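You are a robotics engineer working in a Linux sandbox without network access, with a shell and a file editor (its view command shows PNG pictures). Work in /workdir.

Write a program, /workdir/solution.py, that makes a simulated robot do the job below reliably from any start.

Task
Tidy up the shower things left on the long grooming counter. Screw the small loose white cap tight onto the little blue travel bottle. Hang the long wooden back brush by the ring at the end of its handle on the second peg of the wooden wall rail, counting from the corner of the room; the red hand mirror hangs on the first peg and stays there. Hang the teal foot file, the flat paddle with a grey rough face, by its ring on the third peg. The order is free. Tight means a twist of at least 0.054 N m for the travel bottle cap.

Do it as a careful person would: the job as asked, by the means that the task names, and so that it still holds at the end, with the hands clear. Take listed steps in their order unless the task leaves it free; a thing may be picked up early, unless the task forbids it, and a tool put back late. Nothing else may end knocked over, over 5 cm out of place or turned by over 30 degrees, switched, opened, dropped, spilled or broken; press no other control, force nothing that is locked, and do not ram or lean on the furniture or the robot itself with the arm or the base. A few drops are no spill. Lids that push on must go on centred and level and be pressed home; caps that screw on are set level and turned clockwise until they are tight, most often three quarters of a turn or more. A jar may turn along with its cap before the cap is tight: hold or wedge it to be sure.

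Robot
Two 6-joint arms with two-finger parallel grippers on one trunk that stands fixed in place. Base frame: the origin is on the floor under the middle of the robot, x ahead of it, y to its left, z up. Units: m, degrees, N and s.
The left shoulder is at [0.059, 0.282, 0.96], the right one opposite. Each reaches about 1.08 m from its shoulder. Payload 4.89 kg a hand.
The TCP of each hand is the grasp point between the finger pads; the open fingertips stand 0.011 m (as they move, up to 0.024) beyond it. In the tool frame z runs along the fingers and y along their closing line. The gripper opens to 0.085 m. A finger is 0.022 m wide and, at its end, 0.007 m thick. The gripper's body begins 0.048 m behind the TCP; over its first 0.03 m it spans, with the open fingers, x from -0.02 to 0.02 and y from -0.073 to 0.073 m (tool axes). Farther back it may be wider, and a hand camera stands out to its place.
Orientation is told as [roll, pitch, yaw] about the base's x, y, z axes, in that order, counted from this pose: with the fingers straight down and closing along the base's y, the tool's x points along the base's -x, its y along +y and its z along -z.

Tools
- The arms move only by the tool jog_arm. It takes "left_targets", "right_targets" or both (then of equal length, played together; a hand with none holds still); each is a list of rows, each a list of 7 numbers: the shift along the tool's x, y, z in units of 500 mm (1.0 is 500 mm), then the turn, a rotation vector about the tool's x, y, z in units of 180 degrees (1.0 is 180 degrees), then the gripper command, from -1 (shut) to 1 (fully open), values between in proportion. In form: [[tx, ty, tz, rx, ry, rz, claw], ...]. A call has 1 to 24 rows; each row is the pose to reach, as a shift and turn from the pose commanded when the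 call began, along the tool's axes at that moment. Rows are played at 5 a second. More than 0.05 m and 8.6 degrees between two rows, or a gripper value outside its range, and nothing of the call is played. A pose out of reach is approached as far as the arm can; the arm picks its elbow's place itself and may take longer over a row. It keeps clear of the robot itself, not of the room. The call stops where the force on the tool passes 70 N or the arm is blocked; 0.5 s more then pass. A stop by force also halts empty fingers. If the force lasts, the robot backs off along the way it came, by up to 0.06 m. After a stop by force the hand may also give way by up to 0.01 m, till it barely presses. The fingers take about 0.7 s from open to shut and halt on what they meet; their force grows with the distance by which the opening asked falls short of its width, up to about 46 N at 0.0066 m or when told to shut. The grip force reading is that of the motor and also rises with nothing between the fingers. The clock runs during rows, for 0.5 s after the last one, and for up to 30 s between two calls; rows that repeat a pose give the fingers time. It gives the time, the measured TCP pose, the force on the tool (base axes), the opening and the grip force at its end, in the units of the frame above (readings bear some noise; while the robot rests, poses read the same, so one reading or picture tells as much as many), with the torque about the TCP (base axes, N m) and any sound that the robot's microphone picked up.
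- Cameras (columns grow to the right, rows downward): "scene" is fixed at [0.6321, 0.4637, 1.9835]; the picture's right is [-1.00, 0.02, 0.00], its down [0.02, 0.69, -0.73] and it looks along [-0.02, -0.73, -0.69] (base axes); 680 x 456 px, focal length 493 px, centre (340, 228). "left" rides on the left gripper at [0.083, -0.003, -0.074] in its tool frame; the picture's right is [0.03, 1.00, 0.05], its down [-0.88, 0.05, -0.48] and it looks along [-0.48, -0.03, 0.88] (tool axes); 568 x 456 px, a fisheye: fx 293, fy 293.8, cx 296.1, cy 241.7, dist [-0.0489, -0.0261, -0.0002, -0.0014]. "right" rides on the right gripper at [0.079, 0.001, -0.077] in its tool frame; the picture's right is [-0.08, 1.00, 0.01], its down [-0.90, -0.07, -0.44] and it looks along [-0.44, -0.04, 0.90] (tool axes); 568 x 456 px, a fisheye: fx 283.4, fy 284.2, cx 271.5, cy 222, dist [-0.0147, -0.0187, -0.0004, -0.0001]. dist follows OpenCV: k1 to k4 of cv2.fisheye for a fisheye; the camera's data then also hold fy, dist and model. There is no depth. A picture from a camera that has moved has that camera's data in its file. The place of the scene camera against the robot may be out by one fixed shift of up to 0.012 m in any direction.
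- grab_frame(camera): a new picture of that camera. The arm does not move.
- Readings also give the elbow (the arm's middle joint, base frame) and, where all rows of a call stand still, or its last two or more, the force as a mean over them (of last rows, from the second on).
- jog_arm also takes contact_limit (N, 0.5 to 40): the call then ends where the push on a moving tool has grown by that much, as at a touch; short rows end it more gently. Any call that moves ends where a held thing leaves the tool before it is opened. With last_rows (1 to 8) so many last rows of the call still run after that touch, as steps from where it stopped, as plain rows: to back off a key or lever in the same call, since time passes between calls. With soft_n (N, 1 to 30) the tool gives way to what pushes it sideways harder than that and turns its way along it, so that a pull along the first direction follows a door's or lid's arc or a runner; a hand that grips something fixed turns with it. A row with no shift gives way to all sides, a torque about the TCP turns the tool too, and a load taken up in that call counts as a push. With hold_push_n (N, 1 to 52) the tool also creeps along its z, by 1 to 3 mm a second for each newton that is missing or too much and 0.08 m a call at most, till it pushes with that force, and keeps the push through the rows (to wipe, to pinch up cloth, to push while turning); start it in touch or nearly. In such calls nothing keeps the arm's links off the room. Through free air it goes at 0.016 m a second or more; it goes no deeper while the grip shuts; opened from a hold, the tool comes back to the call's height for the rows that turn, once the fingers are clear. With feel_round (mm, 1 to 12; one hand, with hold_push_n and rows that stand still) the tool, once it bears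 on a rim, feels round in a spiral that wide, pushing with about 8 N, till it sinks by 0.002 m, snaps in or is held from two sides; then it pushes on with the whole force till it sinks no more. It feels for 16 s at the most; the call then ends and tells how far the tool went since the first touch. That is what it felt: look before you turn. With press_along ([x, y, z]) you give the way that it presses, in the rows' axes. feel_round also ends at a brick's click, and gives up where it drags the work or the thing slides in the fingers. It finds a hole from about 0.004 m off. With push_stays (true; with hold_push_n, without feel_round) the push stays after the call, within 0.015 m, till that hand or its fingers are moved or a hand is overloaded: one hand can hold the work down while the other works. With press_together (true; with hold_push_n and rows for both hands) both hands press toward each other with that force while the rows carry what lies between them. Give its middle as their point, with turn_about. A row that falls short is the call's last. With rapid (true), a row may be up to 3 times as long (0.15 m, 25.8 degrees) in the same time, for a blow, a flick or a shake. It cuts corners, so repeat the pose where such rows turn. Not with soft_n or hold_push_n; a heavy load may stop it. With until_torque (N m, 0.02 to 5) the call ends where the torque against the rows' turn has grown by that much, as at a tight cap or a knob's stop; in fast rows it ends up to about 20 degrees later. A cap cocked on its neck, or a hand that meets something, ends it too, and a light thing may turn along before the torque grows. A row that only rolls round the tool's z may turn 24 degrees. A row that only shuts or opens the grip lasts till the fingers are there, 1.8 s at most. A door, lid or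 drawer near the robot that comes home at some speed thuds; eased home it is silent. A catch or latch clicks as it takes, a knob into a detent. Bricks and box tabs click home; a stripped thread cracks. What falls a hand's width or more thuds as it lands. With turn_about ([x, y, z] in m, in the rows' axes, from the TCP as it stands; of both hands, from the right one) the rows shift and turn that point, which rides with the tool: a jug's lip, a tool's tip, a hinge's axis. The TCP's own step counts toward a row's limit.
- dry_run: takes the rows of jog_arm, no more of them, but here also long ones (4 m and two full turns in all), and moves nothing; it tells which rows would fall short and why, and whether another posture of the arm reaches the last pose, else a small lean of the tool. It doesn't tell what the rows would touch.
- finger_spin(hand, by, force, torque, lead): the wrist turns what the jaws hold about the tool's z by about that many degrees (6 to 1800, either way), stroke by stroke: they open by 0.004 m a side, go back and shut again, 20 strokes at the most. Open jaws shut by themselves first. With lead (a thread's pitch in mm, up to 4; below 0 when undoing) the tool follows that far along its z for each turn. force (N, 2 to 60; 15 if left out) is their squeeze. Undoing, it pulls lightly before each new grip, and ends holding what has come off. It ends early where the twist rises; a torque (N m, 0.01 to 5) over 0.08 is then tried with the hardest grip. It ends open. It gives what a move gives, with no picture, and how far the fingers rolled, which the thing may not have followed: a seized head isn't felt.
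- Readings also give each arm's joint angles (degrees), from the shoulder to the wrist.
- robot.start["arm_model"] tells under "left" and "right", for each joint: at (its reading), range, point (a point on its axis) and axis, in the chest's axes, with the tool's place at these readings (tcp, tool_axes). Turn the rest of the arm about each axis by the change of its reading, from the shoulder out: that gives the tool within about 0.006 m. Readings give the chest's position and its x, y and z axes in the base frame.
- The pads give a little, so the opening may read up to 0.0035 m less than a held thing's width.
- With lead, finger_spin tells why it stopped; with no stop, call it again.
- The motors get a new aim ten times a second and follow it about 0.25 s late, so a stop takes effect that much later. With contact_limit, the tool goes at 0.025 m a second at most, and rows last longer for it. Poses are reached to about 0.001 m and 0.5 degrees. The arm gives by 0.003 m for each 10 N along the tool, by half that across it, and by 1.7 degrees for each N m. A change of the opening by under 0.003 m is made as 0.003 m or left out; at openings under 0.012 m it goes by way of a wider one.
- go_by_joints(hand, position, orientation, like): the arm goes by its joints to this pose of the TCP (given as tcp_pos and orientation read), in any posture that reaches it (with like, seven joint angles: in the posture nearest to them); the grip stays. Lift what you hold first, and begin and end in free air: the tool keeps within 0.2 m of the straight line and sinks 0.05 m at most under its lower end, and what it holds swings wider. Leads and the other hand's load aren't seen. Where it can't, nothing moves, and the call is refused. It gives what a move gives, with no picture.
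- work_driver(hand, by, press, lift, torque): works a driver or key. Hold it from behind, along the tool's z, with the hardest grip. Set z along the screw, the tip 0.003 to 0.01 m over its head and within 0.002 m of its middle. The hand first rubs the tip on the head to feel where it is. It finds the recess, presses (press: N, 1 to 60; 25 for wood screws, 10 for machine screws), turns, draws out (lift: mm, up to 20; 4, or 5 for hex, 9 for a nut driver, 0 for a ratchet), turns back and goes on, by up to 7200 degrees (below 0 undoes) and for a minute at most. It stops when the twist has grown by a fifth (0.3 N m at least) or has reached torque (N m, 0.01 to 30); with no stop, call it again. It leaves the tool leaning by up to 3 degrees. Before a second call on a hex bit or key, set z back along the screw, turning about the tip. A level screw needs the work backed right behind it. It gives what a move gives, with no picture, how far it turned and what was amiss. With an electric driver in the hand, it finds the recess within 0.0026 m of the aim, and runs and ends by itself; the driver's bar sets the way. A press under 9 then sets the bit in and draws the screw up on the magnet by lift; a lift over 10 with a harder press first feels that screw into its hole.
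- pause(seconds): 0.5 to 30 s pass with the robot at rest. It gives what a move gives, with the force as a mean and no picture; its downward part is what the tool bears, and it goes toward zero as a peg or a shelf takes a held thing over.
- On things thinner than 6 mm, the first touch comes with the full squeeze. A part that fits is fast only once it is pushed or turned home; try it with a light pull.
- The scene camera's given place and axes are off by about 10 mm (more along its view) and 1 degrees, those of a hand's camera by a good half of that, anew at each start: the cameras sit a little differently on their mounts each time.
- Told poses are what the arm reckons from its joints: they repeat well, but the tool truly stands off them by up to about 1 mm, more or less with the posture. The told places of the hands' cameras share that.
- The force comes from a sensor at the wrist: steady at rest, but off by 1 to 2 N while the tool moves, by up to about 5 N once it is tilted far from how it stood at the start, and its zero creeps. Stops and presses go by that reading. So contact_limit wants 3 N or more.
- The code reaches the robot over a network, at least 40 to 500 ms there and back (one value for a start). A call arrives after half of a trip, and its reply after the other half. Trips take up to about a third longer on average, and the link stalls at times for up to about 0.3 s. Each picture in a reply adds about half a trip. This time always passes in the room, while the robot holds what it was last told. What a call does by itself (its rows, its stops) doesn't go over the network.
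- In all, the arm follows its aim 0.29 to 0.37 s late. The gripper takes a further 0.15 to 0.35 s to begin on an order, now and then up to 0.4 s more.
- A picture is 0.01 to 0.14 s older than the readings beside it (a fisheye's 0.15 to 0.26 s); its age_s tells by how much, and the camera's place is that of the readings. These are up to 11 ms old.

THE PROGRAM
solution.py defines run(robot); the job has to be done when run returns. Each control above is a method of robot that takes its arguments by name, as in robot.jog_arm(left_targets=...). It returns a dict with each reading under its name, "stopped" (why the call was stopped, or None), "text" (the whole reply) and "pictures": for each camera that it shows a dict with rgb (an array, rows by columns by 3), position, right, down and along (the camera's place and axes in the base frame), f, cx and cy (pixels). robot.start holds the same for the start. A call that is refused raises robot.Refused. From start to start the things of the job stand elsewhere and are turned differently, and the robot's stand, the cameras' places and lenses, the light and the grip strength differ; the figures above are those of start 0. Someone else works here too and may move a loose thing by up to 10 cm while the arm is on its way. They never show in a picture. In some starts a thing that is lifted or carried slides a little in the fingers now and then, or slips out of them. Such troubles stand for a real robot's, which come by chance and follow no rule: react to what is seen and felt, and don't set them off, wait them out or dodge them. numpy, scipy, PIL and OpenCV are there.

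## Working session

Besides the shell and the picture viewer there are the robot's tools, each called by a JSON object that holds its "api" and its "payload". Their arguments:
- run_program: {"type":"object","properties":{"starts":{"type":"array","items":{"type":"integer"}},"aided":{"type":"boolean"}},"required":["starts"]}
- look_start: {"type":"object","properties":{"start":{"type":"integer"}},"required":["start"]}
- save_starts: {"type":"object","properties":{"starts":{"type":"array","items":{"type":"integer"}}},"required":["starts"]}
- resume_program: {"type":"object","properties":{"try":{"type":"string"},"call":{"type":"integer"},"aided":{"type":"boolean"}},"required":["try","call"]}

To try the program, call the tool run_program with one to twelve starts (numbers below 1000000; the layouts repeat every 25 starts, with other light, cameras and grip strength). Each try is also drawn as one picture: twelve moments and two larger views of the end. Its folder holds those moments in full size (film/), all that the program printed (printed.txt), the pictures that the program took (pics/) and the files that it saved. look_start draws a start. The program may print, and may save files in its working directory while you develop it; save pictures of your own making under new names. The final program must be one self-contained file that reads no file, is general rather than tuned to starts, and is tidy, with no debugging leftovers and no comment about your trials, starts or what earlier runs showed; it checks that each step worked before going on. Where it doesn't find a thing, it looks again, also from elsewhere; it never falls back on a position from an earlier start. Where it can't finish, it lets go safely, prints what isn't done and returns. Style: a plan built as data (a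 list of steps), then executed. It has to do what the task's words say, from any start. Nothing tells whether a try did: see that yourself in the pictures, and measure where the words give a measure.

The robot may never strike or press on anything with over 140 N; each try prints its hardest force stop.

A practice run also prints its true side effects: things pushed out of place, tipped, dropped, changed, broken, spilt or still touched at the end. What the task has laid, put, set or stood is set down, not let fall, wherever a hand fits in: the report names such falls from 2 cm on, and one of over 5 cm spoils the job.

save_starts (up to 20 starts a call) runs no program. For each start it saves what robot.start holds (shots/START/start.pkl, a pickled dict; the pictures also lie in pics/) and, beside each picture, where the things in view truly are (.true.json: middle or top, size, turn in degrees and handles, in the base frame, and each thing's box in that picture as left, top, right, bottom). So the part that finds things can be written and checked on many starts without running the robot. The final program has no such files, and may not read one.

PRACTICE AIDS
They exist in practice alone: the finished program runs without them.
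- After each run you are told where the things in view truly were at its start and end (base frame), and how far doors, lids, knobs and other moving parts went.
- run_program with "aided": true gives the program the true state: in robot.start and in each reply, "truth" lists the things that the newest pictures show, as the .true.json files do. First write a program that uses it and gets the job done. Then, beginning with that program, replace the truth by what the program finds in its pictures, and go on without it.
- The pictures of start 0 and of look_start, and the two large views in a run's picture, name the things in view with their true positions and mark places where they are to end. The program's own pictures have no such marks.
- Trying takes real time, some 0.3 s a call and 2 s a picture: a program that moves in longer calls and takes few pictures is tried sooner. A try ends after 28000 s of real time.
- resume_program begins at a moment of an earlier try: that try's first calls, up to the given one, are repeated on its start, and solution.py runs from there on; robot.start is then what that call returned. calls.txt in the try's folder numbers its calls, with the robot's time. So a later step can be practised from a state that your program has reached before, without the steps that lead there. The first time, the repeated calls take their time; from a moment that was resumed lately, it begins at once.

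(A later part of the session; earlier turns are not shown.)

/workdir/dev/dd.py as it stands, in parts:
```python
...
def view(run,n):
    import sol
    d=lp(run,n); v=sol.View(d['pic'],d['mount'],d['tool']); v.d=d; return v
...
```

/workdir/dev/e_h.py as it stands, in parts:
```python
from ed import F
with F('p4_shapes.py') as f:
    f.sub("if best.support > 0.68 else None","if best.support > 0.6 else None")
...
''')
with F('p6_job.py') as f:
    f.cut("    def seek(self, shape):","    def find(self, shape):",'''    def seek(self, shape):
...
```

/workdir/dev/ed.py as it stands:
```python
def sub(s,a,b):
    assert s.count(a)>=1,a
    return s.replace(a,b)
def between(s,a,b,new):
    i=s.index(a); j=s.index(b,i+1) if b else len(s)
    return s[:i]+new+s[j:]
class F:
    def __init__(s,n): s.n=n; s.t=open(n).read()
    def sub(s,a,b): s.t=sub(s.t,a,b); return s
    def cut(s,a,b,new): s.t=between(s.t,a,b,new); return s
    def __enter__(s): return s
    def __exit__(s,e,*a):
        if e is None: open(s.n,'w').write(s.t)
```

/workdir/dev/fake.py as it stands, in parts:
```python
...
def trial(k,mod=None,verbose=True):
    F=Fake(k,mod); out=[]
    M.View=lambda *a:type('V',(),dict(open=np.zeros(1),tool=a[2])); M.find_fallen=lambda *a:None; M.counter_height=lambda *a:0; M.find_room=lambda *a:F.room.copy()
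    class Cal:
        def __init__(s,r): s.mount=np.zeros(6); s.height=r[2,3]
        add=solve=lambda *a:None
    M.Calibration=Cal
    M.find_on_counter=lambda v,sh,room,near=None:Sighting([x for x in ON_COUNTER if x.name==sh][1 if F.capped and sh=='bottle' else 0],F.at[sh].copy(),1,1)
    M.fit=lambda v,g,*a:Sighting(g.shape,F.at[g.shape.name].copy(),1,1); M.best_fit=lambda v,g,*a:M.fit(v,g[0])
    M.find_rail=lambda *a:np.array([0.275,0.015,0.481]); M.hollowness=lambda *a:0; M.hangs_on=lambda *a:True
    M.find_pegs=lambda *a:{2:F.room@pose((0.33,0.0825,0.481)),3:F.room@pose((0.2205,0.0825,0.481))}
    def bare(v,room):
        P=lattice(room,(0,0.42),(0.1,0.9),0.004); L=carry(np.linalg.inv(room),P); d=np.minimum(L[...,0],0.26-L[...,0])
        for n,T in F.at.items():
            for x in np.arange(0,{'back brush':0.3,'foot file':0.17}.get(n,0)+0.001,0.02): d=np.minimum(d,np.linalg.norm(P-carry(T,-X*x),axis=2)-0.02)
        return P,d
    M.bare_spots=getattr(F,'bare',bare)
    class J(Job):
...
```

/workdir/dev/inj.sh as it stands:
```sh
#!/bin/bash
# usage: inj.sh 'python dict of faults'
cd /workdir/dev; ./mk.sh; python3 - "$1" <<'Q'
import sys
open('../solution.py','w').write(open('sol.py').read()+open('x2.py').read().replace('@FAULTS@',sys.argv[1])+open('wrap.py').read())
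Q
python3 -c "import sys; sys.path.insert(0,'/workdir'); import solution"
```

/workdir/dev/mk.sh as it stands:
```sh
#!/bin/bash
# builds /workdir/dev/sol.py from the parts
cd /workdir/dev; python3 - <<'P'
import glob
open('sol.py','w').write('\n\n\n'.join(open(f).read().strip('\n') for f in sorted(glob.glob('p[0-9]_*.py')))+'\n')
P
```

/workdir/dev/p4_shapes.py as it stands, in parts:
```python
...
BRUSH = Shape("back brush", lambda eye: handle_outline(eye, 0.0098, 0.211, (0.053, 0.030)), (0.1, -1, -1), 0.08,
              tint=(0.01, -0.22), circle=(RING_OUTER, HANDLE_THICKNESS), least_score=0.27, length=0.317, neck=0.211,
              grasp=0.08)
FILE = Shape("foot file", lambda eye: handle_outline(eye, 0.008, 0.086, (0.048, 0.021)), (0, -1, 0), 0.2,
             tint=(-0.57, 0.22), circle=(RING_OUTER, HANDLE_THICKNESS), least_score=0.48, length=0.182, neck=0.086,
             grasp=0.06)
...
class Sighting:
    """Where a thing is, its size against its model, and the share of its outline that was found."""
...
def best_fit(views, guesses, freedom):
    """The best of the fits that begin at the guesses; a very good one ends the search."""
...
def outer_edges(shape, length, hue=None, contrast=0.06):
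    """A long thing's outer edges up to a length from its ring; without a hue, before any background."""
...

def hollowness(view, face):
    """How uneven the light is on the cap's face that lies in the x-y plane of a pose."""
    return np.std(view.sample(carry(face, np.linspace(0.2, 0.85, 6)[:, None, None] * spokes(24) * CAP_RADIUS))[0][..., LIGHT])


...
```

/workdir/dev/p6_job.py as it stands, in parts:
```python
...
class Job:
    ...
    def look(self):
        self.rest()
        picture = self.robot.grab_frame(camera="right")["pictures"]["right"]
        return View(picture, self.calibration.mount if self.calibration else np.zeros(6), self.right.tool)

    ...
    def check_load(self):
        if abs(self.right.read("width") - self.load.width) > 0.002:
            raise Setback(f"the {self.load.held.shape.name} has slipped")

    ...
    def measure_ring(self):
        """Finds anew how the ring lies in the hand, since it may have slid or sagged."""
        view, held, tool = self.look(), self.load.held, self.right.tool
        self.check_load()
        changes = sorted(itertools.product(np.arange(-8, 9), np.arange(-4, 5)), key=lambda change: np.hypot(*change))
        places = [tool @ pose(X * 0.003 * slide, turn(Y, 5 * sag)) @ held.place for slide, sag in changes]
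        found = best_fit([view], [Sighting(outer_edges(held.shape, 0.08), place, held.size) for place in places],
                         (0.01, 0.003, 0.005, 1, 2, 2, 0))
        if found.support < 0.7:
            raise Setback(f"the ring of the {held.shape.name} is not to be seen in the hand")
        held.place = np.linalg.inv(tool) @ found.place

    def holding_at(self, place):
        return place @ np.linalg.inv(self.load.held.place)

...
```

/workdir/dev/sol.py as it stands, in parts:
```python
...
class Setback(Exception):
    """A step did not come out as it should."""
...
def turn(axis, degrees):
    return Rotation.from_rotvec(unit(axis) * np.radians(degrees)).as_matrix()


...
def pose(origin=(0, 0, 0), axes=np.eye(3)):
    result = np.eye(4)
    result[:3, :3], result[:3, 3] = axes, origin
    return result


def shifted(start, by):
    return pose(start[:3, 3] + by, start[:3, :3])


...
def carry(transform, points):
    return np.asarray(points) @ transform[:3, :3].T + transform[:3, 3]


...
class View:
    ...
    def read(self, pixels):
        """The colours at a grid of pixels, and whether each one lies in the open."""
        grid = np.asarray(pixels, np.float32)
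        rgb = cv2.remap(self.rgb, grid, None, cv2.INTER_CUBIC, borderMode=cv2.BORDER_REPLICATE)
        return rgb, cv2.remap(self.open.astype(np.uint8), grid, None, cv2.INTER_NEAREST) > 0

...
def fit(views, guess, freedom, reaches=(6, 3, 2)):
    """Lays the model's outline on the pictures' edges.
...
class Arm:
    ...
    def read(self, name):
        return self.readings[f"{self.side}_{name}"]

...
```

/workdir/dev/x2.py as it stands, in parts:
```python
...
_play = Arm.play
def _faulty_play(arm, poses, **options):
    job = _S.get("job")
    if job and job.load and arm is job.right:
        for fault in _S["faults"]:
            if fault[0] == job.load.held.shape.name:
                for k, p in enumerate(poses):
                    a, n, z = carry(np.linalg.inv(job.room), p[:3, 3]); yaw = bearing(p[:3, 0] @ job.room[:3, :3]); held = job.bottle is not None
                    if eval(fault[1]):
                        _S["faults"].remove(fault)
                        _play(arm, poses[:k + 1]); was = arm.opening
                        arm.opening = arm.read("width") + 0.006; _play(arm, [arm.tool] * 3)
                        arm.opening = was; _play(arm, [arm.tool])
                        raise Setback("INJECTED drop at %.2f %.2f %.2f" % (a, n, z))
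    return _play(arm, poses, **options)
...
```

View /workdir/pics/z.png

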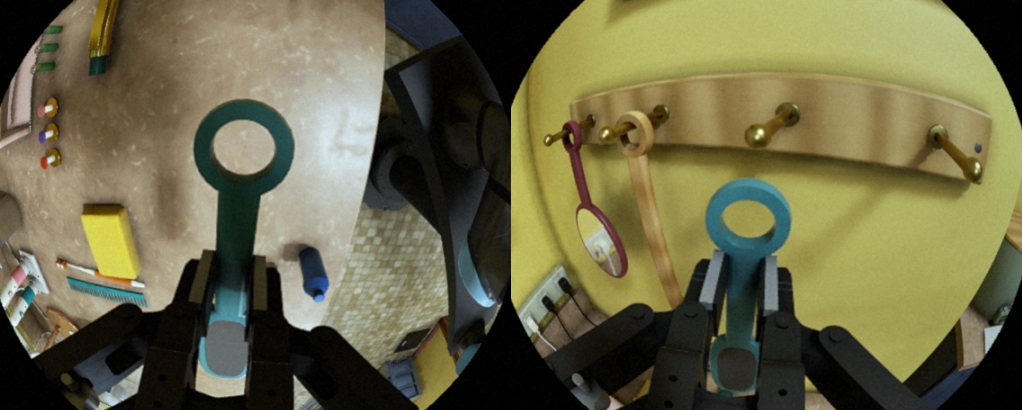

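```bash
cd /workdir/dev && cat > e_i.py <<'E'
from ed import F
with F('p6_job.py') as f:
    f.cut("        view, held, tool = self.look(), self.load.held","    def holding_at",'''        view, held = self.look(), self.load.held
        self.check_load()
        found = find_in_hand(view, held)
        if found.support < 0.7:
            raise Setback(f"the ring of the {held.shape.name} is not to be seen in the hand")
        held.place = np.linalg.inv(view.tool) @ found.place

''')
with F('p4_shapes.py') as f:
    f.sub("def hollowness(",'''def find_in_hand(view, held):
    """The sighting of a long thing's end that stands out of the fingers; held is how it last lay in the tool's axes."""
    changes = sorted(itertools.product(range(-20, 9), range(-4, 5)), key=lambda change: np.hypot(*change))
    places = [pose(axes=turn(Y, 5 * sag)) @ shifted(held.place, X * 0.003 * slide) for slide, sag in changes]
    guesses = [Sighting(outer_edges(held.shape, place[0, 3] - 0.005), view.tool @ place, held.size)
               for place in places if place[0, 3] > 0.023]
    return best_fit([view], guesses, (0.01, 0.003, 0.005, 1, 2, 2, 0))


def hollowness(''')
E
python3 e_i.py && ./mk.sh && cat > t40.py <<'E'
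# in-hand finder on all logged measure_ring pictures; error of the thing's middle across its length is meaningless, so compare with the logged fit
import glob,re,time
from dd import *; from sol import *
from multiprocessing import Pool
J=[]
for d in sorted(glob.glob('/workdir/runs/02[45]_start*')):
    L=open(d+'/log.txt').read()
    for m in re.finditer(r'^(\d+) PIC \S*measure_ring\n(?:.*TRUE.*\n)*   = best_fit (\w+ \w+) .*size ([\d.]+) support ([\d.]+) in hand (\[.*\])',L,re.M): J.append((d.split('/')[-1],*m.groups()))
def job(j):
    r,n,name,size,sup,p=j; v=view(r,n); t=time.time(); f=find_in_hand(v,Sighting(BRUSH if 'brush' in name else FILE,v.d['held'],float(size)))
    return r,n,name,float(sup),f.support,carry(np.linalg.inv(v.tool),f.point)*1000-eval(p),time.time()-t
R=Pool(2).map(job,J); print(len(R),'min/med support',np.percentile([r[4]*100 for r in R],(0,5,50)))
for r in R:
    if r[4]<0.84 or np.abs(r[5]).max()>1: print(*r)
E
python3 t40.py
```

```text
96 min/med support [85.3 86.9 98. ]
025_start2 271 foot file 0.59 1.0 [-29.1  -0.3   5.6] 3.1549322605133057
```

```bash
cd /workdir/dev && python3 - <<'E'
from ed import F
with F('x2.py') as f:
    f.sub('arm.read("width") + 0.006;','arm.read("width") + (0.003 if len(fault) > 2 else 0.025);')
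    f.sub('''                        raise Setback("INJECTED drop''','''                        if len(fault) > 2:
                            print("INJECTED slide"); return _play(arm, poses[k:], **options)
                        raise Setback("INJECTED drop''')
with F('fake.py') as f:
    f.sub("M.find_rail=","M.find_in_hand=lambda v,h:M.fit(v,h); M.find_rail=")
E
./inj.sh '{1:[("back brush","n<0.15 and z>0.3"),("drag",)],3:[("foot file","n<0.15 and z>0.3"),("drag",)],4:[("foot file","n<0.17 and z>0.3","slide"),("back brush","n<0.17 and z>0.3","slide")],8:[("foot file","n<0.15 and z>0.3"),("drag",),("back brush","n<0.17 and z>0.3","slide")],10:[("back brush","n<0.15 and z>0.3"),("drag",),("foot file","n<0.17 and z>0.3","slide")],13:[("back brush","n<0.15 and z>0.3"),("foot file","n<0.15 and z>0.3")]}' && python3 fake.py 0 | cut -c1-200
```

```text
0 t 363 101 q5 151 apart 0.18 [-0.024, 0.055, -0.005, 0.031, 0.061, 0.108, 0.067] ['0(27.0, 8.0, 0.0) turn 5', '1(27.0, 8.0, 0.0) turn 5', 'All done.']
```

{"api": "run_program", "payload": {"starts": [1,3,4,8,10,13], "aided": true}}

```text
start 1: the program ran to its end; ended at 720 s after 377 calls; force stops 0; side effects: none; picture: runs/026_start1/film.png
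truly, at the start (base frame, m): travel shampoo bottle middle [0.618, -0.284, 0.908], turned 146.0 degrees; back brush middle [0.807, -0.26, 0.88], turned -90.0 degrees; second peg top [0.934, -0.544, 1.352], turned 179.0 degrees; pumice foot file middle [0.708, -0.304, 0.872], turned -78.0 degrees; third peg top [0.824, -0.542, 1.352], turned 179.0 degrees
truly, at the end (base frame, m): travel shampoo bottle middle [0.617, -0.284, 0.908], turned 144.0 degrees; back brush middle [0.933, -0.548, 1.191], turned 168.0 degrees; second peg top [0.934, -0.544, 1.352], turned 179.0 degrees; pumice foot file middle [0.823, -0.536, 1.259], turned 84.0 degrees; third peg top [0.824, -0.542, 1.352], turned 179.0 degrees; hand mirror middle [1.044, -0.547, 1.254], turned 145.0 degrees; travel bottle cap middle [0.617, -0.284, 0.946], turned 116.0 degrees; curling iron clamp middle [0.913, -0.36, 0.906], turned to -0.0 degrees (shut 0.0, open 22.0); curling iron switch middle [0.91, -0.471, 0.902], slid to 0.0 (shut 0.0, open 0.012); curling iron middle [0.913, -0.373, 0.884], turned -92.0 degrees; rechargeable battery middle [0.971, -0.335, 0.893], turned -133.0 degrees; rechargeable battery middle [0.968, -0.289, 0.893], turned -111.0 degrees
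truly, parts that move: curling iron clamp turns from 0 (shut) to 22 (open) degrees: -0 at the start, -0 to -0 on the way, -0 at the end; curling iron switch slides from 0 (shut) to 12 (open) mm: 0 at the start, 0 to 0 on the way, 0 at the end; right counter top drawer slides from 0 (shut) to 504 (open) mm: 81.1 at the start, 81.1 to 81.1 on the way, 81.1 at the end; battery tester test button slides from 0 (shut) to 3 (open) mm: -0 at the start, -0 to -0 on the way, -0 at the end; nail lamp start button slides from 0 (shut) to 3 (open) mm: -0 at the start, -0 to -0 on the way, -0 at the end; electric toothbrush power button slides from 0 (shut) to 3 (open) mm: -0 at the start, -0 to -0 on the way, -0 at the end
hang the back brush: INJECTED drop at 0.29 0.14 0.41
dragging
All done.

start 3: the program ran to its end; ended at 592 s after 321 calls; force stops 0; side effects: none; picture: runs/026_start3/film.png
truly, at the start (base frame, m): travel shampoo bottle middle [0.91, -0.099, 0.906], turned 174.0 degrees; back brush middle [0.83, -0.227, 0.878], turned -92.0 degrees; second peg top [0.978, -0.481, 1.349], turned -176.0 degrees; pumice foot file middle [0.719, -0.247, 0.87], turned -96.0 degrees; third peg top [0.868, -0.488, 1.349], turned -176.0 degrees
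truly, at the end (base frame, m): travel shampoo bottle middle [0.911, -0.099, 0.906], turned 174.0 degrees; back brush middle [0.977, -0.471, 1.189], turned -162.0 degrees; second peg top [0.978, -0.481, 1.349], turned -176.0 degrees; pumice foot file middle [0.869, -0.488, 1.256], turned 6.0 degrees; third peg top [0.868, -0.488, 1.349], turned -176.0 degrees; hand mirror middle [1.088, -0.474, 1.252], turned 150.0 degrees; curling iron clamp middle [0.939, -0.332, 0.904], turned to -0.0 degrees (shut 0.0, open 22.0); travel bottle cap middle [0.911, -0.099, 0.944], turned 89.0 degrees; curling iron switch middle [0.946, -0.443, 0.899], slid to 0.0 (shut 0.0, open 0.012); curling iron middle [0.94, -0.344, 0.881], turned -86.0 degrees; rechargeable battery middle [0.996, -0.272, 0.891], turned -97.0 degrees; rechargeable battery middle [1.01, -0.31, 0.891], turned -61.0 degrees
truly, parts that move: curling iron clamp turns from 0 (shut) to 22 (open) degrees: -0 at the start, -0 to -0 on the way, -0 at the end; right counter top drawer slides from 0 (shut) to 504 (open) mm: 45 at the start, 45 to 45 on the way, 45 at the end; curling iron switch slides from 0 (shut) to 12 (open) mm: 0 at the start, 0 to 0 on the way, 0 at the end; battery tester test button slides from 0 (shut) to 3 (open) mm: -0 at the start, -0 to -0 on the way, -0 at the end; nail lamp start button slides from 0 (shut) to 3 (open) mm: -0 at the start, -0 to -0 on the way, -0 at the end; electric toothbrush power button slides from 0 (shut) to 3 (open) mm: -0 at the start, -0 to -0 on the way, -0 at the end
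hang the foot file: INJECTED drop at 0.21 0.14 0.43
dragging
All done.

start 4: the program ran to its end; ended at 2029 s after 1137 calls; force stops 0; side effects: curling iron was pushed out of place; foot file was dropped, not set down; back brush was dropped, not set down; picture: runs/026_start4/film.png
truly, at the start (base frame, m): travel shampoo bottle middle [0.842, -0.257, 0.898], turned -164.0 degrees; back brush middle [0.758, -0.287, 0.87], turned -82.0 degrees; second peg top [0.896, -0.566, 1.341], turned 180.0 degrees; pumice foot file middle [0.653, -0.32, 0.862], turned -87.0 degrees; third peg top [0.786, -0.566, 1.341], turned 180.0 degrees
truly, at the end (base frame, m): travel shampoo bottle middle [0.842, -0.257, 0.898], turned -163.0 degrees; back brush middle [0.896, -0.57, 1.181], turned 59.0 degrees; second peg top [0.896, -0.566, 1.341], turned 180.0 degrees; pumice foot file middle [0.683, -0.606, 0.878], turned 0.0 degrees; third peg top [0.786, -0.566, 1.341], turned 180.0 degrees; hand mirror middle [1.006, -0.566, 1.244], turned 146.0 degrees; travel bottle cap middle [0.842, -0.257, 0.936], turned 119.0 degrees; curling iron clamp middle [0.88, -0.364, 0.896], turned to -0.0 degrees (shut 0.0, open 22.0); nail lamp start button middle [1.067, -0.366, 0.956], slid to -0.0 (shut 0.0, open 0.003); curling iron middle [0.879, -0.376, 0.873], turned -93.0 degrees; rechargeable battery middle [0.972, -0.381, 0.883], turned -90.0 degrees; rechargeable battery middle [0.972, -0.351, 0.883], turned -90.0 degrees; rechargeable battery middle [0.973, -0.321, 0.883], turned -90.0 degrees; battery tester test button middle [0.969, -0.489, 0.876], slid to -0.0 (shut 0.0, open 0.003); battery tester middle [0.987, -0.471, 0.873], turned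 -90.0 degrees; gel nail tip stand middle [0.963, -0.258, 0.873], turned 0.0 degrees
truly, parts that move: curling iron clamp turns from 0 (shut) to 22 (open) degrees: -0 at the start, -0 to -0 on the way, -0 at the end; battery tester test button slides from 0 (shut) to 3 (open) mm: -0 at the start, -0 to -0 on the way, -0 at the end; curling iron switch slides from 0 (shut) to 12 (open) mm: 0 at the start, 0 to 0 on the way, 0 at the end; right counter top drawer slides from 0 (shut) to 504 (open) mm: 0 at the start, 0 to 0 on the way, 0 at the end; nail lamp start button slides from 0 (shut) to 3 (open) mm: -0 at the start, -0 to -0 on the way, -0 at the end; electric toothbrush power button slides from 0 (shut) to 3 (open) mm: -0 at the start, -0 to -0 on the way, -0 at the end; sensor soap dispenser lid turns from 0 (shut) to 100 (open) degrees: -0 at the start, -0 to -0 on the way, -0 at the end; counter right door turns from 0 (shut) to 95 (open) degrees: 0 at the start, 0 to 0 on the way, 0 at the end
INJECTED slide
hang the back brush: the back brush has slipped
hang the foot file: the fingers missed the foot file
INJECTED slide
hang the foot file: the right hand fell short of [ 0.76 -0.49  1.31]
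recover: a place is out of the right hand's reach
hang the foot file: the fingers met something beside the foot file
hang the foot file: the fingers met something beside the foot file
hang the foot file: the fingers met something beside the foot file
hang the foot file: the fingers met something beside the foot file
hang the foot file: the foot file cannot be reached
hang the foot file: the foot file cannot be reached
hang the foot file: the foot file cannot be reached
hang the foot file: the foot file cannot be reached
hang the foot file: the foot file cannot be reached
hang the foot file: the foot file cannot be reached
hang the foot file: the foot file cannot be reached
hang the foot file: the foot file cannot be reached
hang the foot file: the foot file cannot be reached
hang the foot file: the foot file cannot be reached
Not done: hang the foot file, see that the foot file still hangs

start 8: the program ran to its end; ended at 6361 s after 3785 calls; force stops 0; side effects: back brush was dropped, not set down; foot file was dropped, not set down; picture: runs/026_start8/film.png
truly, at the start (base frame, m): travel shampoo bottle middle [0.652, 0.213, 0.902], turned 9.0 degrees; back brush middle [0.847, -0.149, 0.874], turned -94.0 degrees; second peg top [1.01, -0.4, 1.345], turned -173.0 degrees; pumice foot file middle [0.755, -0.162, 0.866], turned -76.0 degrees; third peg top [0.901, -0.413, 1.345], turned -173.0 degrees
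truly, at the end (base frame, m): travel shampoo bottle middle [0.652, 0.213, 0.902], turned 9.0 degrees; back brush middle [1.0, -0.389, 0.913], turned 170.0 degrees; second peg top [1.01, -0.4, 1.345], turned -173.0 degrees; pumice foot file middle [0.901, -0.413, 1.252], turned 7.0 degrees; third peg top [0.901, -0.413, 1.345], turned -173.0 degrees; hand mirror middle [1.119, -0.387, 1.248], turned 153.0 degrees; curling iron clamp middle [0.963, -0.253, 0.9], turned to -0.0 degrees (shut 0.0, open 22.0); curling iron middle [0.965, -0.266, 0.877], turned -83.0 degrees; travel bottle cap middle [0.652, 0.213, 0.94], turned 151.0 degrees
truly, parts that move: curling iron clamp turns from 0 (shut) to 22 (open) degrees: -0 at the start, -0 to -0 on the way, -0 at the end; curling iron switch slides from 0 (shut) to 12 (open) mm: 0 at the start, 0 to 0.1 on the way, 0.1 at the end; right counter top drawer slides from 0 (shut) to 504 (open) mm: 73.9 at the start, 73.9 to 73.9 on the way, 73.9 at the end; battery tester test button slides from 0 (shut) to 3 (open) mm: -0 at the start, -0 to -0 on the way, -0 at the end; nail lamp start button slides from 0 (shut) to 3 (open) mm: -0 at the start, -0 to -0 on the way, -0 at the end; electric toothbrush power button slides from 0 (shut) to 3 (open) mm: -0 at the start, -0 to -0 on the way, -0 at the end; sensor soap dispenser lid turns from 0 (shut) to 100 (open) degrees: -0 at the start, -0 to -0 on the way, -0 at the end
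INJECTED slide
hang the back brush: the back brush has slipped
dragging
hang the back brush: the back brush cannot be reached
hang the back brush: the back brush cannot be reached
hang the back brush: the back brush cannot be reached
hang the back brush: the back brush cannot be reached
hang the back brush: the back brush cannot be reached
hang the back brush: the back brush cannot be reached
hang the back brush: the back brush cannot be reached
hang the back brush: the back brush cannot be reached
hang the back brush: the back brush cannot be reached
hang the back brush: the back brush cannot be reached
hang the back brush: the back brush cannot be reached
hang the back brush: the back brush cannot be reached
hang the back brush: the back brush cannot be reached
hang the back brush: the back brush cannot be reached
hang the back brush: the back brush cannot be reached
hang the foot file: INJECTED drop at 0.19 0.15 0.43
Not done: hang the back brush, see that the back brush still hangs

start 10: the program ran to its end; ended at 2115 s after 1107 calls; force stops 0; side effects: foot file was dropped, not set down; back brush was dropped, not set down; picture: runs/026_start10/film.png
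truly, at the start (base frame, m): travel shampoo bottle middle [0.679, -0.208, 0.905], turned 104.0 degrees; back brush middle [0.729, -0.401, 0.877], turned -84.0 degrees; second peg top [0.825, -0.679, 1.348], turned 174.0 degrees; pumice foot file middle [0.606, -0.348, 0.869], turned -111.0 degrees; third peg top [0.716, -0.667, 1.348], turned 174.0 degrees
truly, at the end (base frame, m): travel shampoo bottle middle [0.681, -0.209, 0.905], turned 103.0 degrees; back brush middle [0.828, -0.668, 1.188], turned -50.0 degrees; second peg top [0.825, -0.679, 1.348], turned 174.0 degrees; pumice foot file middle [0.716, -0.665, 1.255], turned 174.0 degrees; third peg top [0.716, -0.667, 1.348], turned 174.0 degrees; hand mirror middle [0.935, -0.691, 1.251], turned 140.0 degrees; curling iron clamp middle [0.813, -0.511, 0.903], turned to -0.0 degrees (shut 0.0, open 22.0); curling iron switch middle [0.801, -0.622, 0.898], slid to 0.0 (shut 0.0, open 0.012); curling iron middle [0.811, -0.524, 0.88], turned -96.0 degrees; travel bottle cap middle [0.681, -0.209, 0.943], turned 122.0 degrees
truly, parts that move: curling iron clamp turns from 0 (shut) to 22 (open) degrees: -0 at the start, -0 to -0 on the way, -0 at the end; curling iron switch slides from 0 (shut) to 12 (open) mm: 0 at the start, 0 to 0.1 on the way, 0 at the end; battery tester test button slides from 0 (shut) to 3 (open) mm: -0 at the start, -0 to -0 on the way, -0 at the end; nail lamp start button slides from 0 (shut) to 3 (open) mm: -0 at the start, -0 to -0 on the way, -0 at the end; electric toothbrush power button slides from 0 (shut) to 3 (open) mm: -0 at the start, -0 to -0 on the way, -0 at the end; right counter top drawer slides from 0 (shut) to 504 (open) mm: 0 at the start, 0 to 0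 on the way, 0 at the end; sensor soap dispenser lid turns from 0 (shut) to 100 (open) degrees: -0 at the start, -0 to -0 on the way, -0 at the end
hang the back brush: INJECTED drop at 0.27 0.14 0.41
dragging
hang the back brush: there is no bare place on the counter
hang the back brush: the right hand fell short of [ 0.65 -0.27  1.02]
hang the back brush: there is no bare place on the counter
hang the back brush: there is no bare place on the counter
hang the back brush: there is no bare place on the counter
hang the back brush: the right hand fell short of [ 0.65 -0.27  1.03]
hang the back brush: the right hand fell short of [ 0.65 -0.27  1.03]
hang the back brush: there is no bare place on the counter
hang the back brush: the right hand fell short of [ 0.64 -0.28  1.02]
hang the back brush: the right hand fell short of [ 0.64 -0.28  1.02]
hang the back brush: the right hand fell short of [ 0.64 -0.28  1.02]
hang the back brush: the right hand fell short of [ 0.64 -0.28  1.02]
hang the back brush: the right hand fell short of [ 0.64 -0.28  1.02]
INJECTED slide
hang the foot file: the right hand fell short of [ 0.7  -0.59  1.32]
recover: a place is out of the right hand's reach
All done.

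start 13: the program ran to its end; ended at 706 s after 365 calls; force stops 0; side effects: back brush was dropped, not set down; foot file was dropped, not set down; picture: runs/026_start13/film.png
truly, at the start (base frame, m): travel shampoo bottle middle [0.85, -0.088, 0.897], turned -46.0 degrees; back brush middle [0.879, -0.379, 0.869], turned -95.0 degrees; second peg top [1.015, -0.644, 1.34], turned -177.0 degrees; pumice foot file middle [0.728, -0.414, 0.861], turned -60.0 degrees; third peg top [0.905, -0.649, 1.34], turned -177.0 degrees
truly, at the end (base frame, m): travel shampoo bottle middle [0.847, -0.091, 0.897], turned -48.0 degrees; back brush middle [1.011, -0.651, 1.18], turned 113.0 degrees; second peg top [1.015, -0.644, 1.34], turned -177.0 degrees; pumice foot file middle [0.905, -0.647, 1.247], turned 3.0 degrees; third peg top [0.905, -0.649, 1.34], turned -177.0 degrees; hand mirror middle [1.125, -0.64, 1.243], turned 149.0 degrees; curling iron clamp middle [0.983, -0.494, 0.895], turned to -0.0 degrees (shut 0.0, open 22.0); curling iron middle [0.984, -0.506, 0.872], turned -88.0 degrees
truly, parts that move: curling iron clamp turns from 0 (shut) to 22 (open) degrees: -0 at the start, -0 to -0 on the way, -0 at the end; curling iron switch slides from 0 (shut) to 12 (open) mm: 0 at the start, 0 to 0 on the way, 0 at the end; right counter top drawer slides from 0 (shut) to 504 (open) mm: 0 at the start, 0 to 0 on the way, 0 at the end; battery tester test button slides from 0 (shut) to 3 (open) mm: -0 at the start, -0 to -0 on the way, -0 at the end; nail lamp start button slides from 0 (shut) to 3 (open) mm: -0 at the start, -0 to -0 on the way, -0 at the end; electric toothbrush power button slides from 0 (shut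) to 3 (open) mm: -0 at the start, -0 to -0 on the way, -0 at the end; sensor soap dispenser lid turns from 0 (shut) to 100 (open) degrees: -0 at the start, -0 to -0 on the way, -0 at the end
hang the back brush: INJECTED drop at 0.29 0.15 0.41
hang the foot file: INJECTED drop at 0.21 0.13 0.43
All done.
```

```bash
cd /workdir/dev; ls; wc -l p*.py sol.py
```

```text
bak
base.py
cal.pkl
calib0.py
dd.py
e1.py
e10.py
e11.py
e12.py
e13.py
e14.py
e2.py
e3.py
e4.py
e5.py
e6.py
e7.py
e8.py
e9.py
e_a.py
e_b.py
e_c.py
e_d.py
e_e.py
e_f.py
e_g.py
e_h.py
e_i.py
ed.py
explib.py
fake.py
fallen.pkl
fallen.py
inj.sh
mk.sh
mont.py
p0_head.py
p1_geometry.py
p2_view.py
p3_room.py
p4_shapes.py
p5_arm.py
p6_job.py
p7_plan.py
show.py
sol.py
t1.py
t10.py
t11.py
t12.py
t13.py
t14.py
t15.py
t16.py
t17.py
t18.py
t19.py
t2.py
t20.py
t21.py
t22.py
t23.py
t24.py
t25.py
t26.py
t27.py
t28.py
t29.py
t3.py
t30.py
t31.py
t32.py
t33.py
t34.py
t35.py
t36.py
t37.py
t38.py
t39.py
t4.py
t40.py
t5.py
t6.py
t7.py
t8.py
t9.py
tr.py
wrap.py
x1.py
x2.py
x3.py
x7.npy
    27 p0_head.py
   114 p1_geometry.py
    88 p2_view.py
   105 p3_room.py
   437 p4_shapes.py
   122 p5_arm.py
   723 p6_job.py
    45 p7_plan.py
  1675 sol.py
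  3336 total
```

```bash
cd /workdir/dev; cat p0_head.py p1_geometry.py p5_arm.py
```

```text
"""Caps the travel bottle and hangs the back brush and the foot file on the wall rail.

The right hand does the looking and the carrying; the left hand holds the bottle for the last twist.
Lengths are in metres, angles in degrees. The room frame has its origin on the counter where the front
edge meets the rail's wall, with x into the counter, y out of that wall and z up.
"""
import copy
import itertools
from dataclasses import dataclass, replace

import cv2
import numpy as np
from scipy import ndimage
from scipy.optimize import least_squares
from scipy.spatial.transform import Rotation

X, Y, UP = np.eye(3)
FINGERS_DOWN = np.diag([-1.0, 1.0, -1.0])
EYE = np.array([0.08, 0.0, -0.077])
FINGERTIPS = 0.023
MIRROR = np.diag([1.0, -1.0, 1.0])
LIGHT, RED, BLUE = range(3)
COUNTER = (-0.03, 0.6), (0.02, 1.05)


class Setback(Exception):
    """A step did not come out as it should."""
def unit(v):
    v = np.asarray(v, float)
    return v / np.linalg.norm(v, axis=-1, keepdims=True)


def turn(axis, degrees):
    return Rotation.from_rotvec(unit(axis) * np.radians(degrees)).as_matrix()


def heading(degrees):
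    return np.array([np.cos(np.radians(degrees)), np.sin(np.radians(degrees)), 0.0])


def bearing(direction):
    return np.degrees(np.arctan2(direction[1], direction[0]))


def frame(origin, z, x):
    """A pose with the given z axis and an x axis as near to x as can be."""
    z = unit(z)
    y = unit(np.cross(z, x))
    return pose(origin, np.column_stack([np.cross(y, z), y, z]))


def pose(origin=(0, 0, 0), axes=np.eye(3)):
    result = np.eye(4)
    result[:3, :3], result[:3, 3] = axes, origin
    return result


def shifted(start, by):
    return pose(start[:3, 3] + by, start[:3, :3])


def yawed(start, degrees):
    return pose(start[:3, 3], turn(UP, degrees) @ start[:3, :3])


def carry(transform, points):
    return np.asarray(points) @ transform[:3, :3].T + transform[:3, 3]


def gap(a, b):
    """Distance in metres and angle in degrees between two poses."""
    cosine = (np.trace(a[:3, :3].T @ b[:3, :3]) - 1) / 2
    return np.linalg.norm(a[:3, 3] - b[:3, 3]), np.degrees(np.arccos(np.clip(cosine, -1, 1)))


def line(a, b, step=0.04, angle=7.5):
    """Poses along the straight way from a to b, without a."""
    distance, degrees = gap(a, b)
    count = max(1, int(np.ceil(max(distance / step, degrees / angle))))
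    spin = Rotation.from_matrix(a[:3, :3].T @ b[:3, :3]).as_rotvec()
    return [pose(a[:3, 3] + (b[:3, 3] - a[:3, 3]) * k / count,
                 a[:3, :3] @ Rotation.from_rotvec(spin * k / count).as_matrix())
            for k in range(1, count + 1)]


class Chain:
    """Closed-form kinematics of one arm; the left arm is the right one's mirror image."""

    def __init__(self, start, side):
        model = start["arm_model"][side]
        self.flip = np.eye(3) if side == "right" else MIRROR
        point = np.array(model["point"]) @ self.flip
        across, wrist = np.array(model["axis"][1]) @ self.flip, np.array(model["axis"][5]) @ self.flip
        self.root = point[0] + np.array(start["chest position"]) @ self.flip
        self.upper = np.linalg.norm(np.cross(point[3] - point[1], across))
        self.fore = np.linalg.norm(np.cross(point[4] - point[3], across))
        self.offset = abs((point[5] - point[0]) @ across)
        self.link = abs((point[6] - point[5]) @ wrist)
        self.hand = np.linalg.norm(np.cross(np.array(model["tcp"]) @ self.flip - point[5], wrist))
        self.limits = np.delete(np.array(model["range"]), 2, axis=0)

    def bones(self, joints):
        a = np.radians(joints)
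        out = np.array([np.cos(a[0]), np.sin(a[0]), 0])
        across = np.array([-out[1], out[0], 0])
        elbow = self.root + self.upper * (out * np.sin(a[1]) + UP * np.cos(a[1]))
        wrist = elbow + self.fore * (out * np.sin(a[1] + a[2]) + UP * np.cos(a[1] + a[2]))
        dip = a[1] + a[2] - a[3]
        link = out * np.cos(dip) - UP * np.sin(dip)
        z = -(out * np.sin(dip) + UP * np.cos(dip)) * np.sin(a[4]) + across * np.cos(a[4])
        x = -link * np.cos(a[5]) - np.cross(z, link) * np.sin(a[5])
        centre = wrist + self.offset * across + self.link * link
        return [v @ self.flip for v in (self.root, elbow, wrist, centre, across, z, x)]

    def forward(self, joints):
        *_, centre, _, z, x = self.bones(joints)
        return frame(centre + self.hand * z, z, x)

    def inverse(self, tool, wrist_sign=1):
        x, z, tcp = tool[:3, 0] @ self.flip, tool[:3, 2] @ self.flip, tool[:3, 3] @ self.flip
        centre = tcp - self.hand * z - self.root
        radius = np.hypot(centre[0], centre[1])
        if radius < self.offset + 0.02:
            return None
        swing = np.arctan2(centre[1], centre[0]) - np.arcsin(self.offset / radius)
        out = np.array([np.cos(swing), np.sin(swing), 0])
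        across = np.array([-out[1], out[0], 0])
        bend = wrist_sign * np.arccos(np.clip(z @ across, -1, 1))
        dip = np.arctan2(-wrist_sign * (z @ out), -wrist_sign * z[2])
        link = out * np.cos(dip) - UP * np.sin(dip)
        roll = np.arctan2(-x @ np.cross(z, link), -x @ link)
        wrist = centre - self.link * link
        ahead, height = wrist @ out, wrist[2]
        cosine = (ahead ** 2 + height ** 2 - self.upper ** 2 - self.fore ** 2) / (2 * self.upper * self.fore)
        if abs(cosine) > 1:
            return None
        elbow = np.arccos(cosine)
        lift = np.arctan2(ahead, height) - np.arctan2(self.fore * np.sin(elbow), self.upper + self.fore * cosine)
        joints = np.degrees([swing, lift, elbow, lift + elbow - dip, bend, roll])
        joints[3] = (joints[3] - self.limits[3, 0]) % 360 + self.limits[3, 0]
        return joints if np.all((joints >= self.limits[:, 0]) & (joints <= self.limits[:, 1])) else None
KEEP_OUT = {
    "counter and what lies on it": [(-0.04, 0.0, -1.0), (1.0, 3.0, 0.085)],
    "wall": [(-0.06, -0.3, -1.0), (1.0, 0.0, 2.0)],
    "rail": [(0.05, 0.0, 0.42), (0.52, 0.09, 0.53)],
    "foot file's place": [(0.18, 0.0, 0.27), (0.27, 0.07, 0.42)],
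    "mirror and back brush's place": [(0.27, 0.0, 0.14), (0.52, 0.085, 0.42)],
    "appliances and wall cabinets": [(0.44, 0.0, 0.0), (1.0, 3.0, 2.0)],
    "jugs and tall bottles": [(0.17, 0.82, 0.0), (1.0, 3.0, 0.22)],
}


class Arm:
    """One arm with its readings and its ways of moving."""

    def __init__(self, robot, readings, side):
        self.robot, self.readings, self.side = robot, readings, side
        self.chain = Chain(robot.start, side)
        self.shoulder = self.chain.root @ self.chain.flip
        self.opening = self.read("width")

    def read(self, name):
        return self.readings[f"{self.side}_{name}"]

    @property
    def tool(self):
        axes = Rotation.from_euler("xyz", self.read("orientation"), degrees=True).as_matrix()
        return pose(self.read("tcp_pos"), axes @ FINGERS_DOWN)

    @property
    def joints(self):
        return np.delete(self.read("joint angles"), 2)

    def posture(self, tool):
        return self.chain.inverse(tool, np.sign(self.joints[4]))

    def reaches(self, *tools):
        """Whether the poses leave the elbow bent, the hand clear of the forearm and the roll short of its stops."""
        postures = [self.posture(tool) for tool in tools]
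        return all(joints is not None and joints[2] > 14 and abs(joints[4]) < 151 and abs(joints[5]) < 171
                   and np.abs(joints - postures[0]).max() < 90 for joints in postures)

    def within_reach(self, tool):
        """The pose, drawn toward the shoulder and turned about the vertical as far as is needed to reach it."""
        inward = heading(bearing(self.shoulder - tool[:3, 3]))
        for back, yaw in sorted(itertools.product(range(40), range(-8, 9)), key=lambda change: np.hypot(*change)):
            near = yawed(shifted(tool, inward * 0.005 * back), 3 * yaw)
            if self.reaches(near):
                return near
        raise Setback(f"a place is out of the {self.side} hand's reach")

    def play(self, poses, **options):
        """Goes through the poses; tells whether a limit on contact or torque ended the move."""
        goal = poses[-1]
        poses = [between for leg in zip([self.tool] + poses, poses) for between in line(*leg, 0.045, 8.2)]
        while poses:
            start = self.tool
            steps = [np.linalg.inv(start) @ p for p in itertools.takewhile(lambda p: gap(start, p)[1] < 150, poses[:24])]
            rows = [[*step[:3, 3] / 0.5, *Rotation.from_matrix(step[:3, :3]).as_rotvec() / np.pi,
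                     min(self.opening / 0.0425 - 1, 1)] for step in steps]
            self.readings.update(self.robot.jog_arm(**{f"{self.side}_targets": np.array(rows).tolist()}, **options))
            stopped = self.readings["stopped"]
            if stopped and ("asked" in stopped or "feel_round" in options):
                return True
            if stopped or "out of reach" in self.readings["text"]:
                raise Setback(stopped or f"the {self.side} hand fell short of {goal[:3, 3].round(2)}")
            poses = poses[len(steps):]
        return False

    def move(self, goal, step=0.04, angle=7.5, **options):
        return self.play(line(self.tool, goal, step, angle), **options)

    def grip(self, opening):
        self.opening = opening
        self.play([self.tool])

    def postures_to(self, joints, count):
        start = self.posture(self.tool)
        return np.linspace(self.joints if start is None else start, joints, count)

    def swing(self, joints, step=0.04, angle=7.5):
        """Turns all joints evenly to the given angles."""
        fine = [self.chain.forward(between) for between in self.postures_to(joints, 300)]
        poses = fine[:1]
        for now, after in zip(fine, fine[1:]):
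            if np.any(np.greater(gap(poses[-1], after), (step, angle))):
                poses.append(now)
        self.play(poses[1:] + fine[-1:])

    def change_posture(self, joints):
        tool = self.chain.forward(joints)
        angles = Rotation.from_matrix(tool[:3, :3] @ FINGERS_DOWN).as_euler("xyz", degrees=True)
        self.readings.update(self.robot.go_by_joints(hand=self.side, position=tool[:3, 3].tolist(),
                                                     orientation=angles.tolist(), like=np.insert(joints, 2, 0).tolist()))
        if np.abs(self.joints - joints).max() > 10:
            raise Setback(f"the {self.side} arm did not take its posture")

    def clearances(self, joints, room, load=()):
        """The room between each box to keep out of and each part of the arm, or point of a load in the tool's axes."""
        _, elbow, wrist, centre, across, z, x = self.chain.bones(joints)
        tcp = centre + self.chain.hand * z
        balls = [(elbow, 0.07), (elbow + 0.138 * across, 0.07), ((elbow + wrist) / 2, 0.045), (wrist, 0.06),
                 (wrist + self.chain.offset * across, 0.06), (centre, 0.06), (tcp - 0.09 * z, 0.06),
                 (tcp - 0.1 * z + 0.07 * x, 0.035), (tcp, 0.02)]
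        balls += [(carry(frame(tcp, z, x), point), 0.03) for point in load]
        points = carry(np.linalg.inv(room), [point for point, _ in balls])[:, None]
        low, high = np.swapaxes(list(KEEP_OUT.values()), 0, 1)
        beyond = np.maximum(low - points, points - high)
        distance = np.linalg.norm(np.maximum(beyond, 0), axis=2) + np.minimum(beyond.max(axis=2), 0)
        return distance - [[radius] for _, radius in balls]

    def has_room(self, tool, room):
        """Whether the arm reaches the pose and keeps out of the boxes there; the hand may go down to the counter."""
        if not self.reaches(tool):
            return False
        rooms = self.clearances(self.posture(tool), room)
        return rooms[:6, 0].min() > -0.02 and rooms[:, 1:].min() > 0.005

    def way_is_clear(self, goal, room, load):
        """Whether a swing to the pose keeps out of the boxes, or at least goes no deeper than its ends lie."""
        rooms = np.array([self.clearances(joints, room, load)
                          for joints in self.postures_to(self.posture(goal), 25)])
        return np.all(rooms > np.minimum(np.minimum(rooms[0], rooms[-1]), 0) - 0.012)
```

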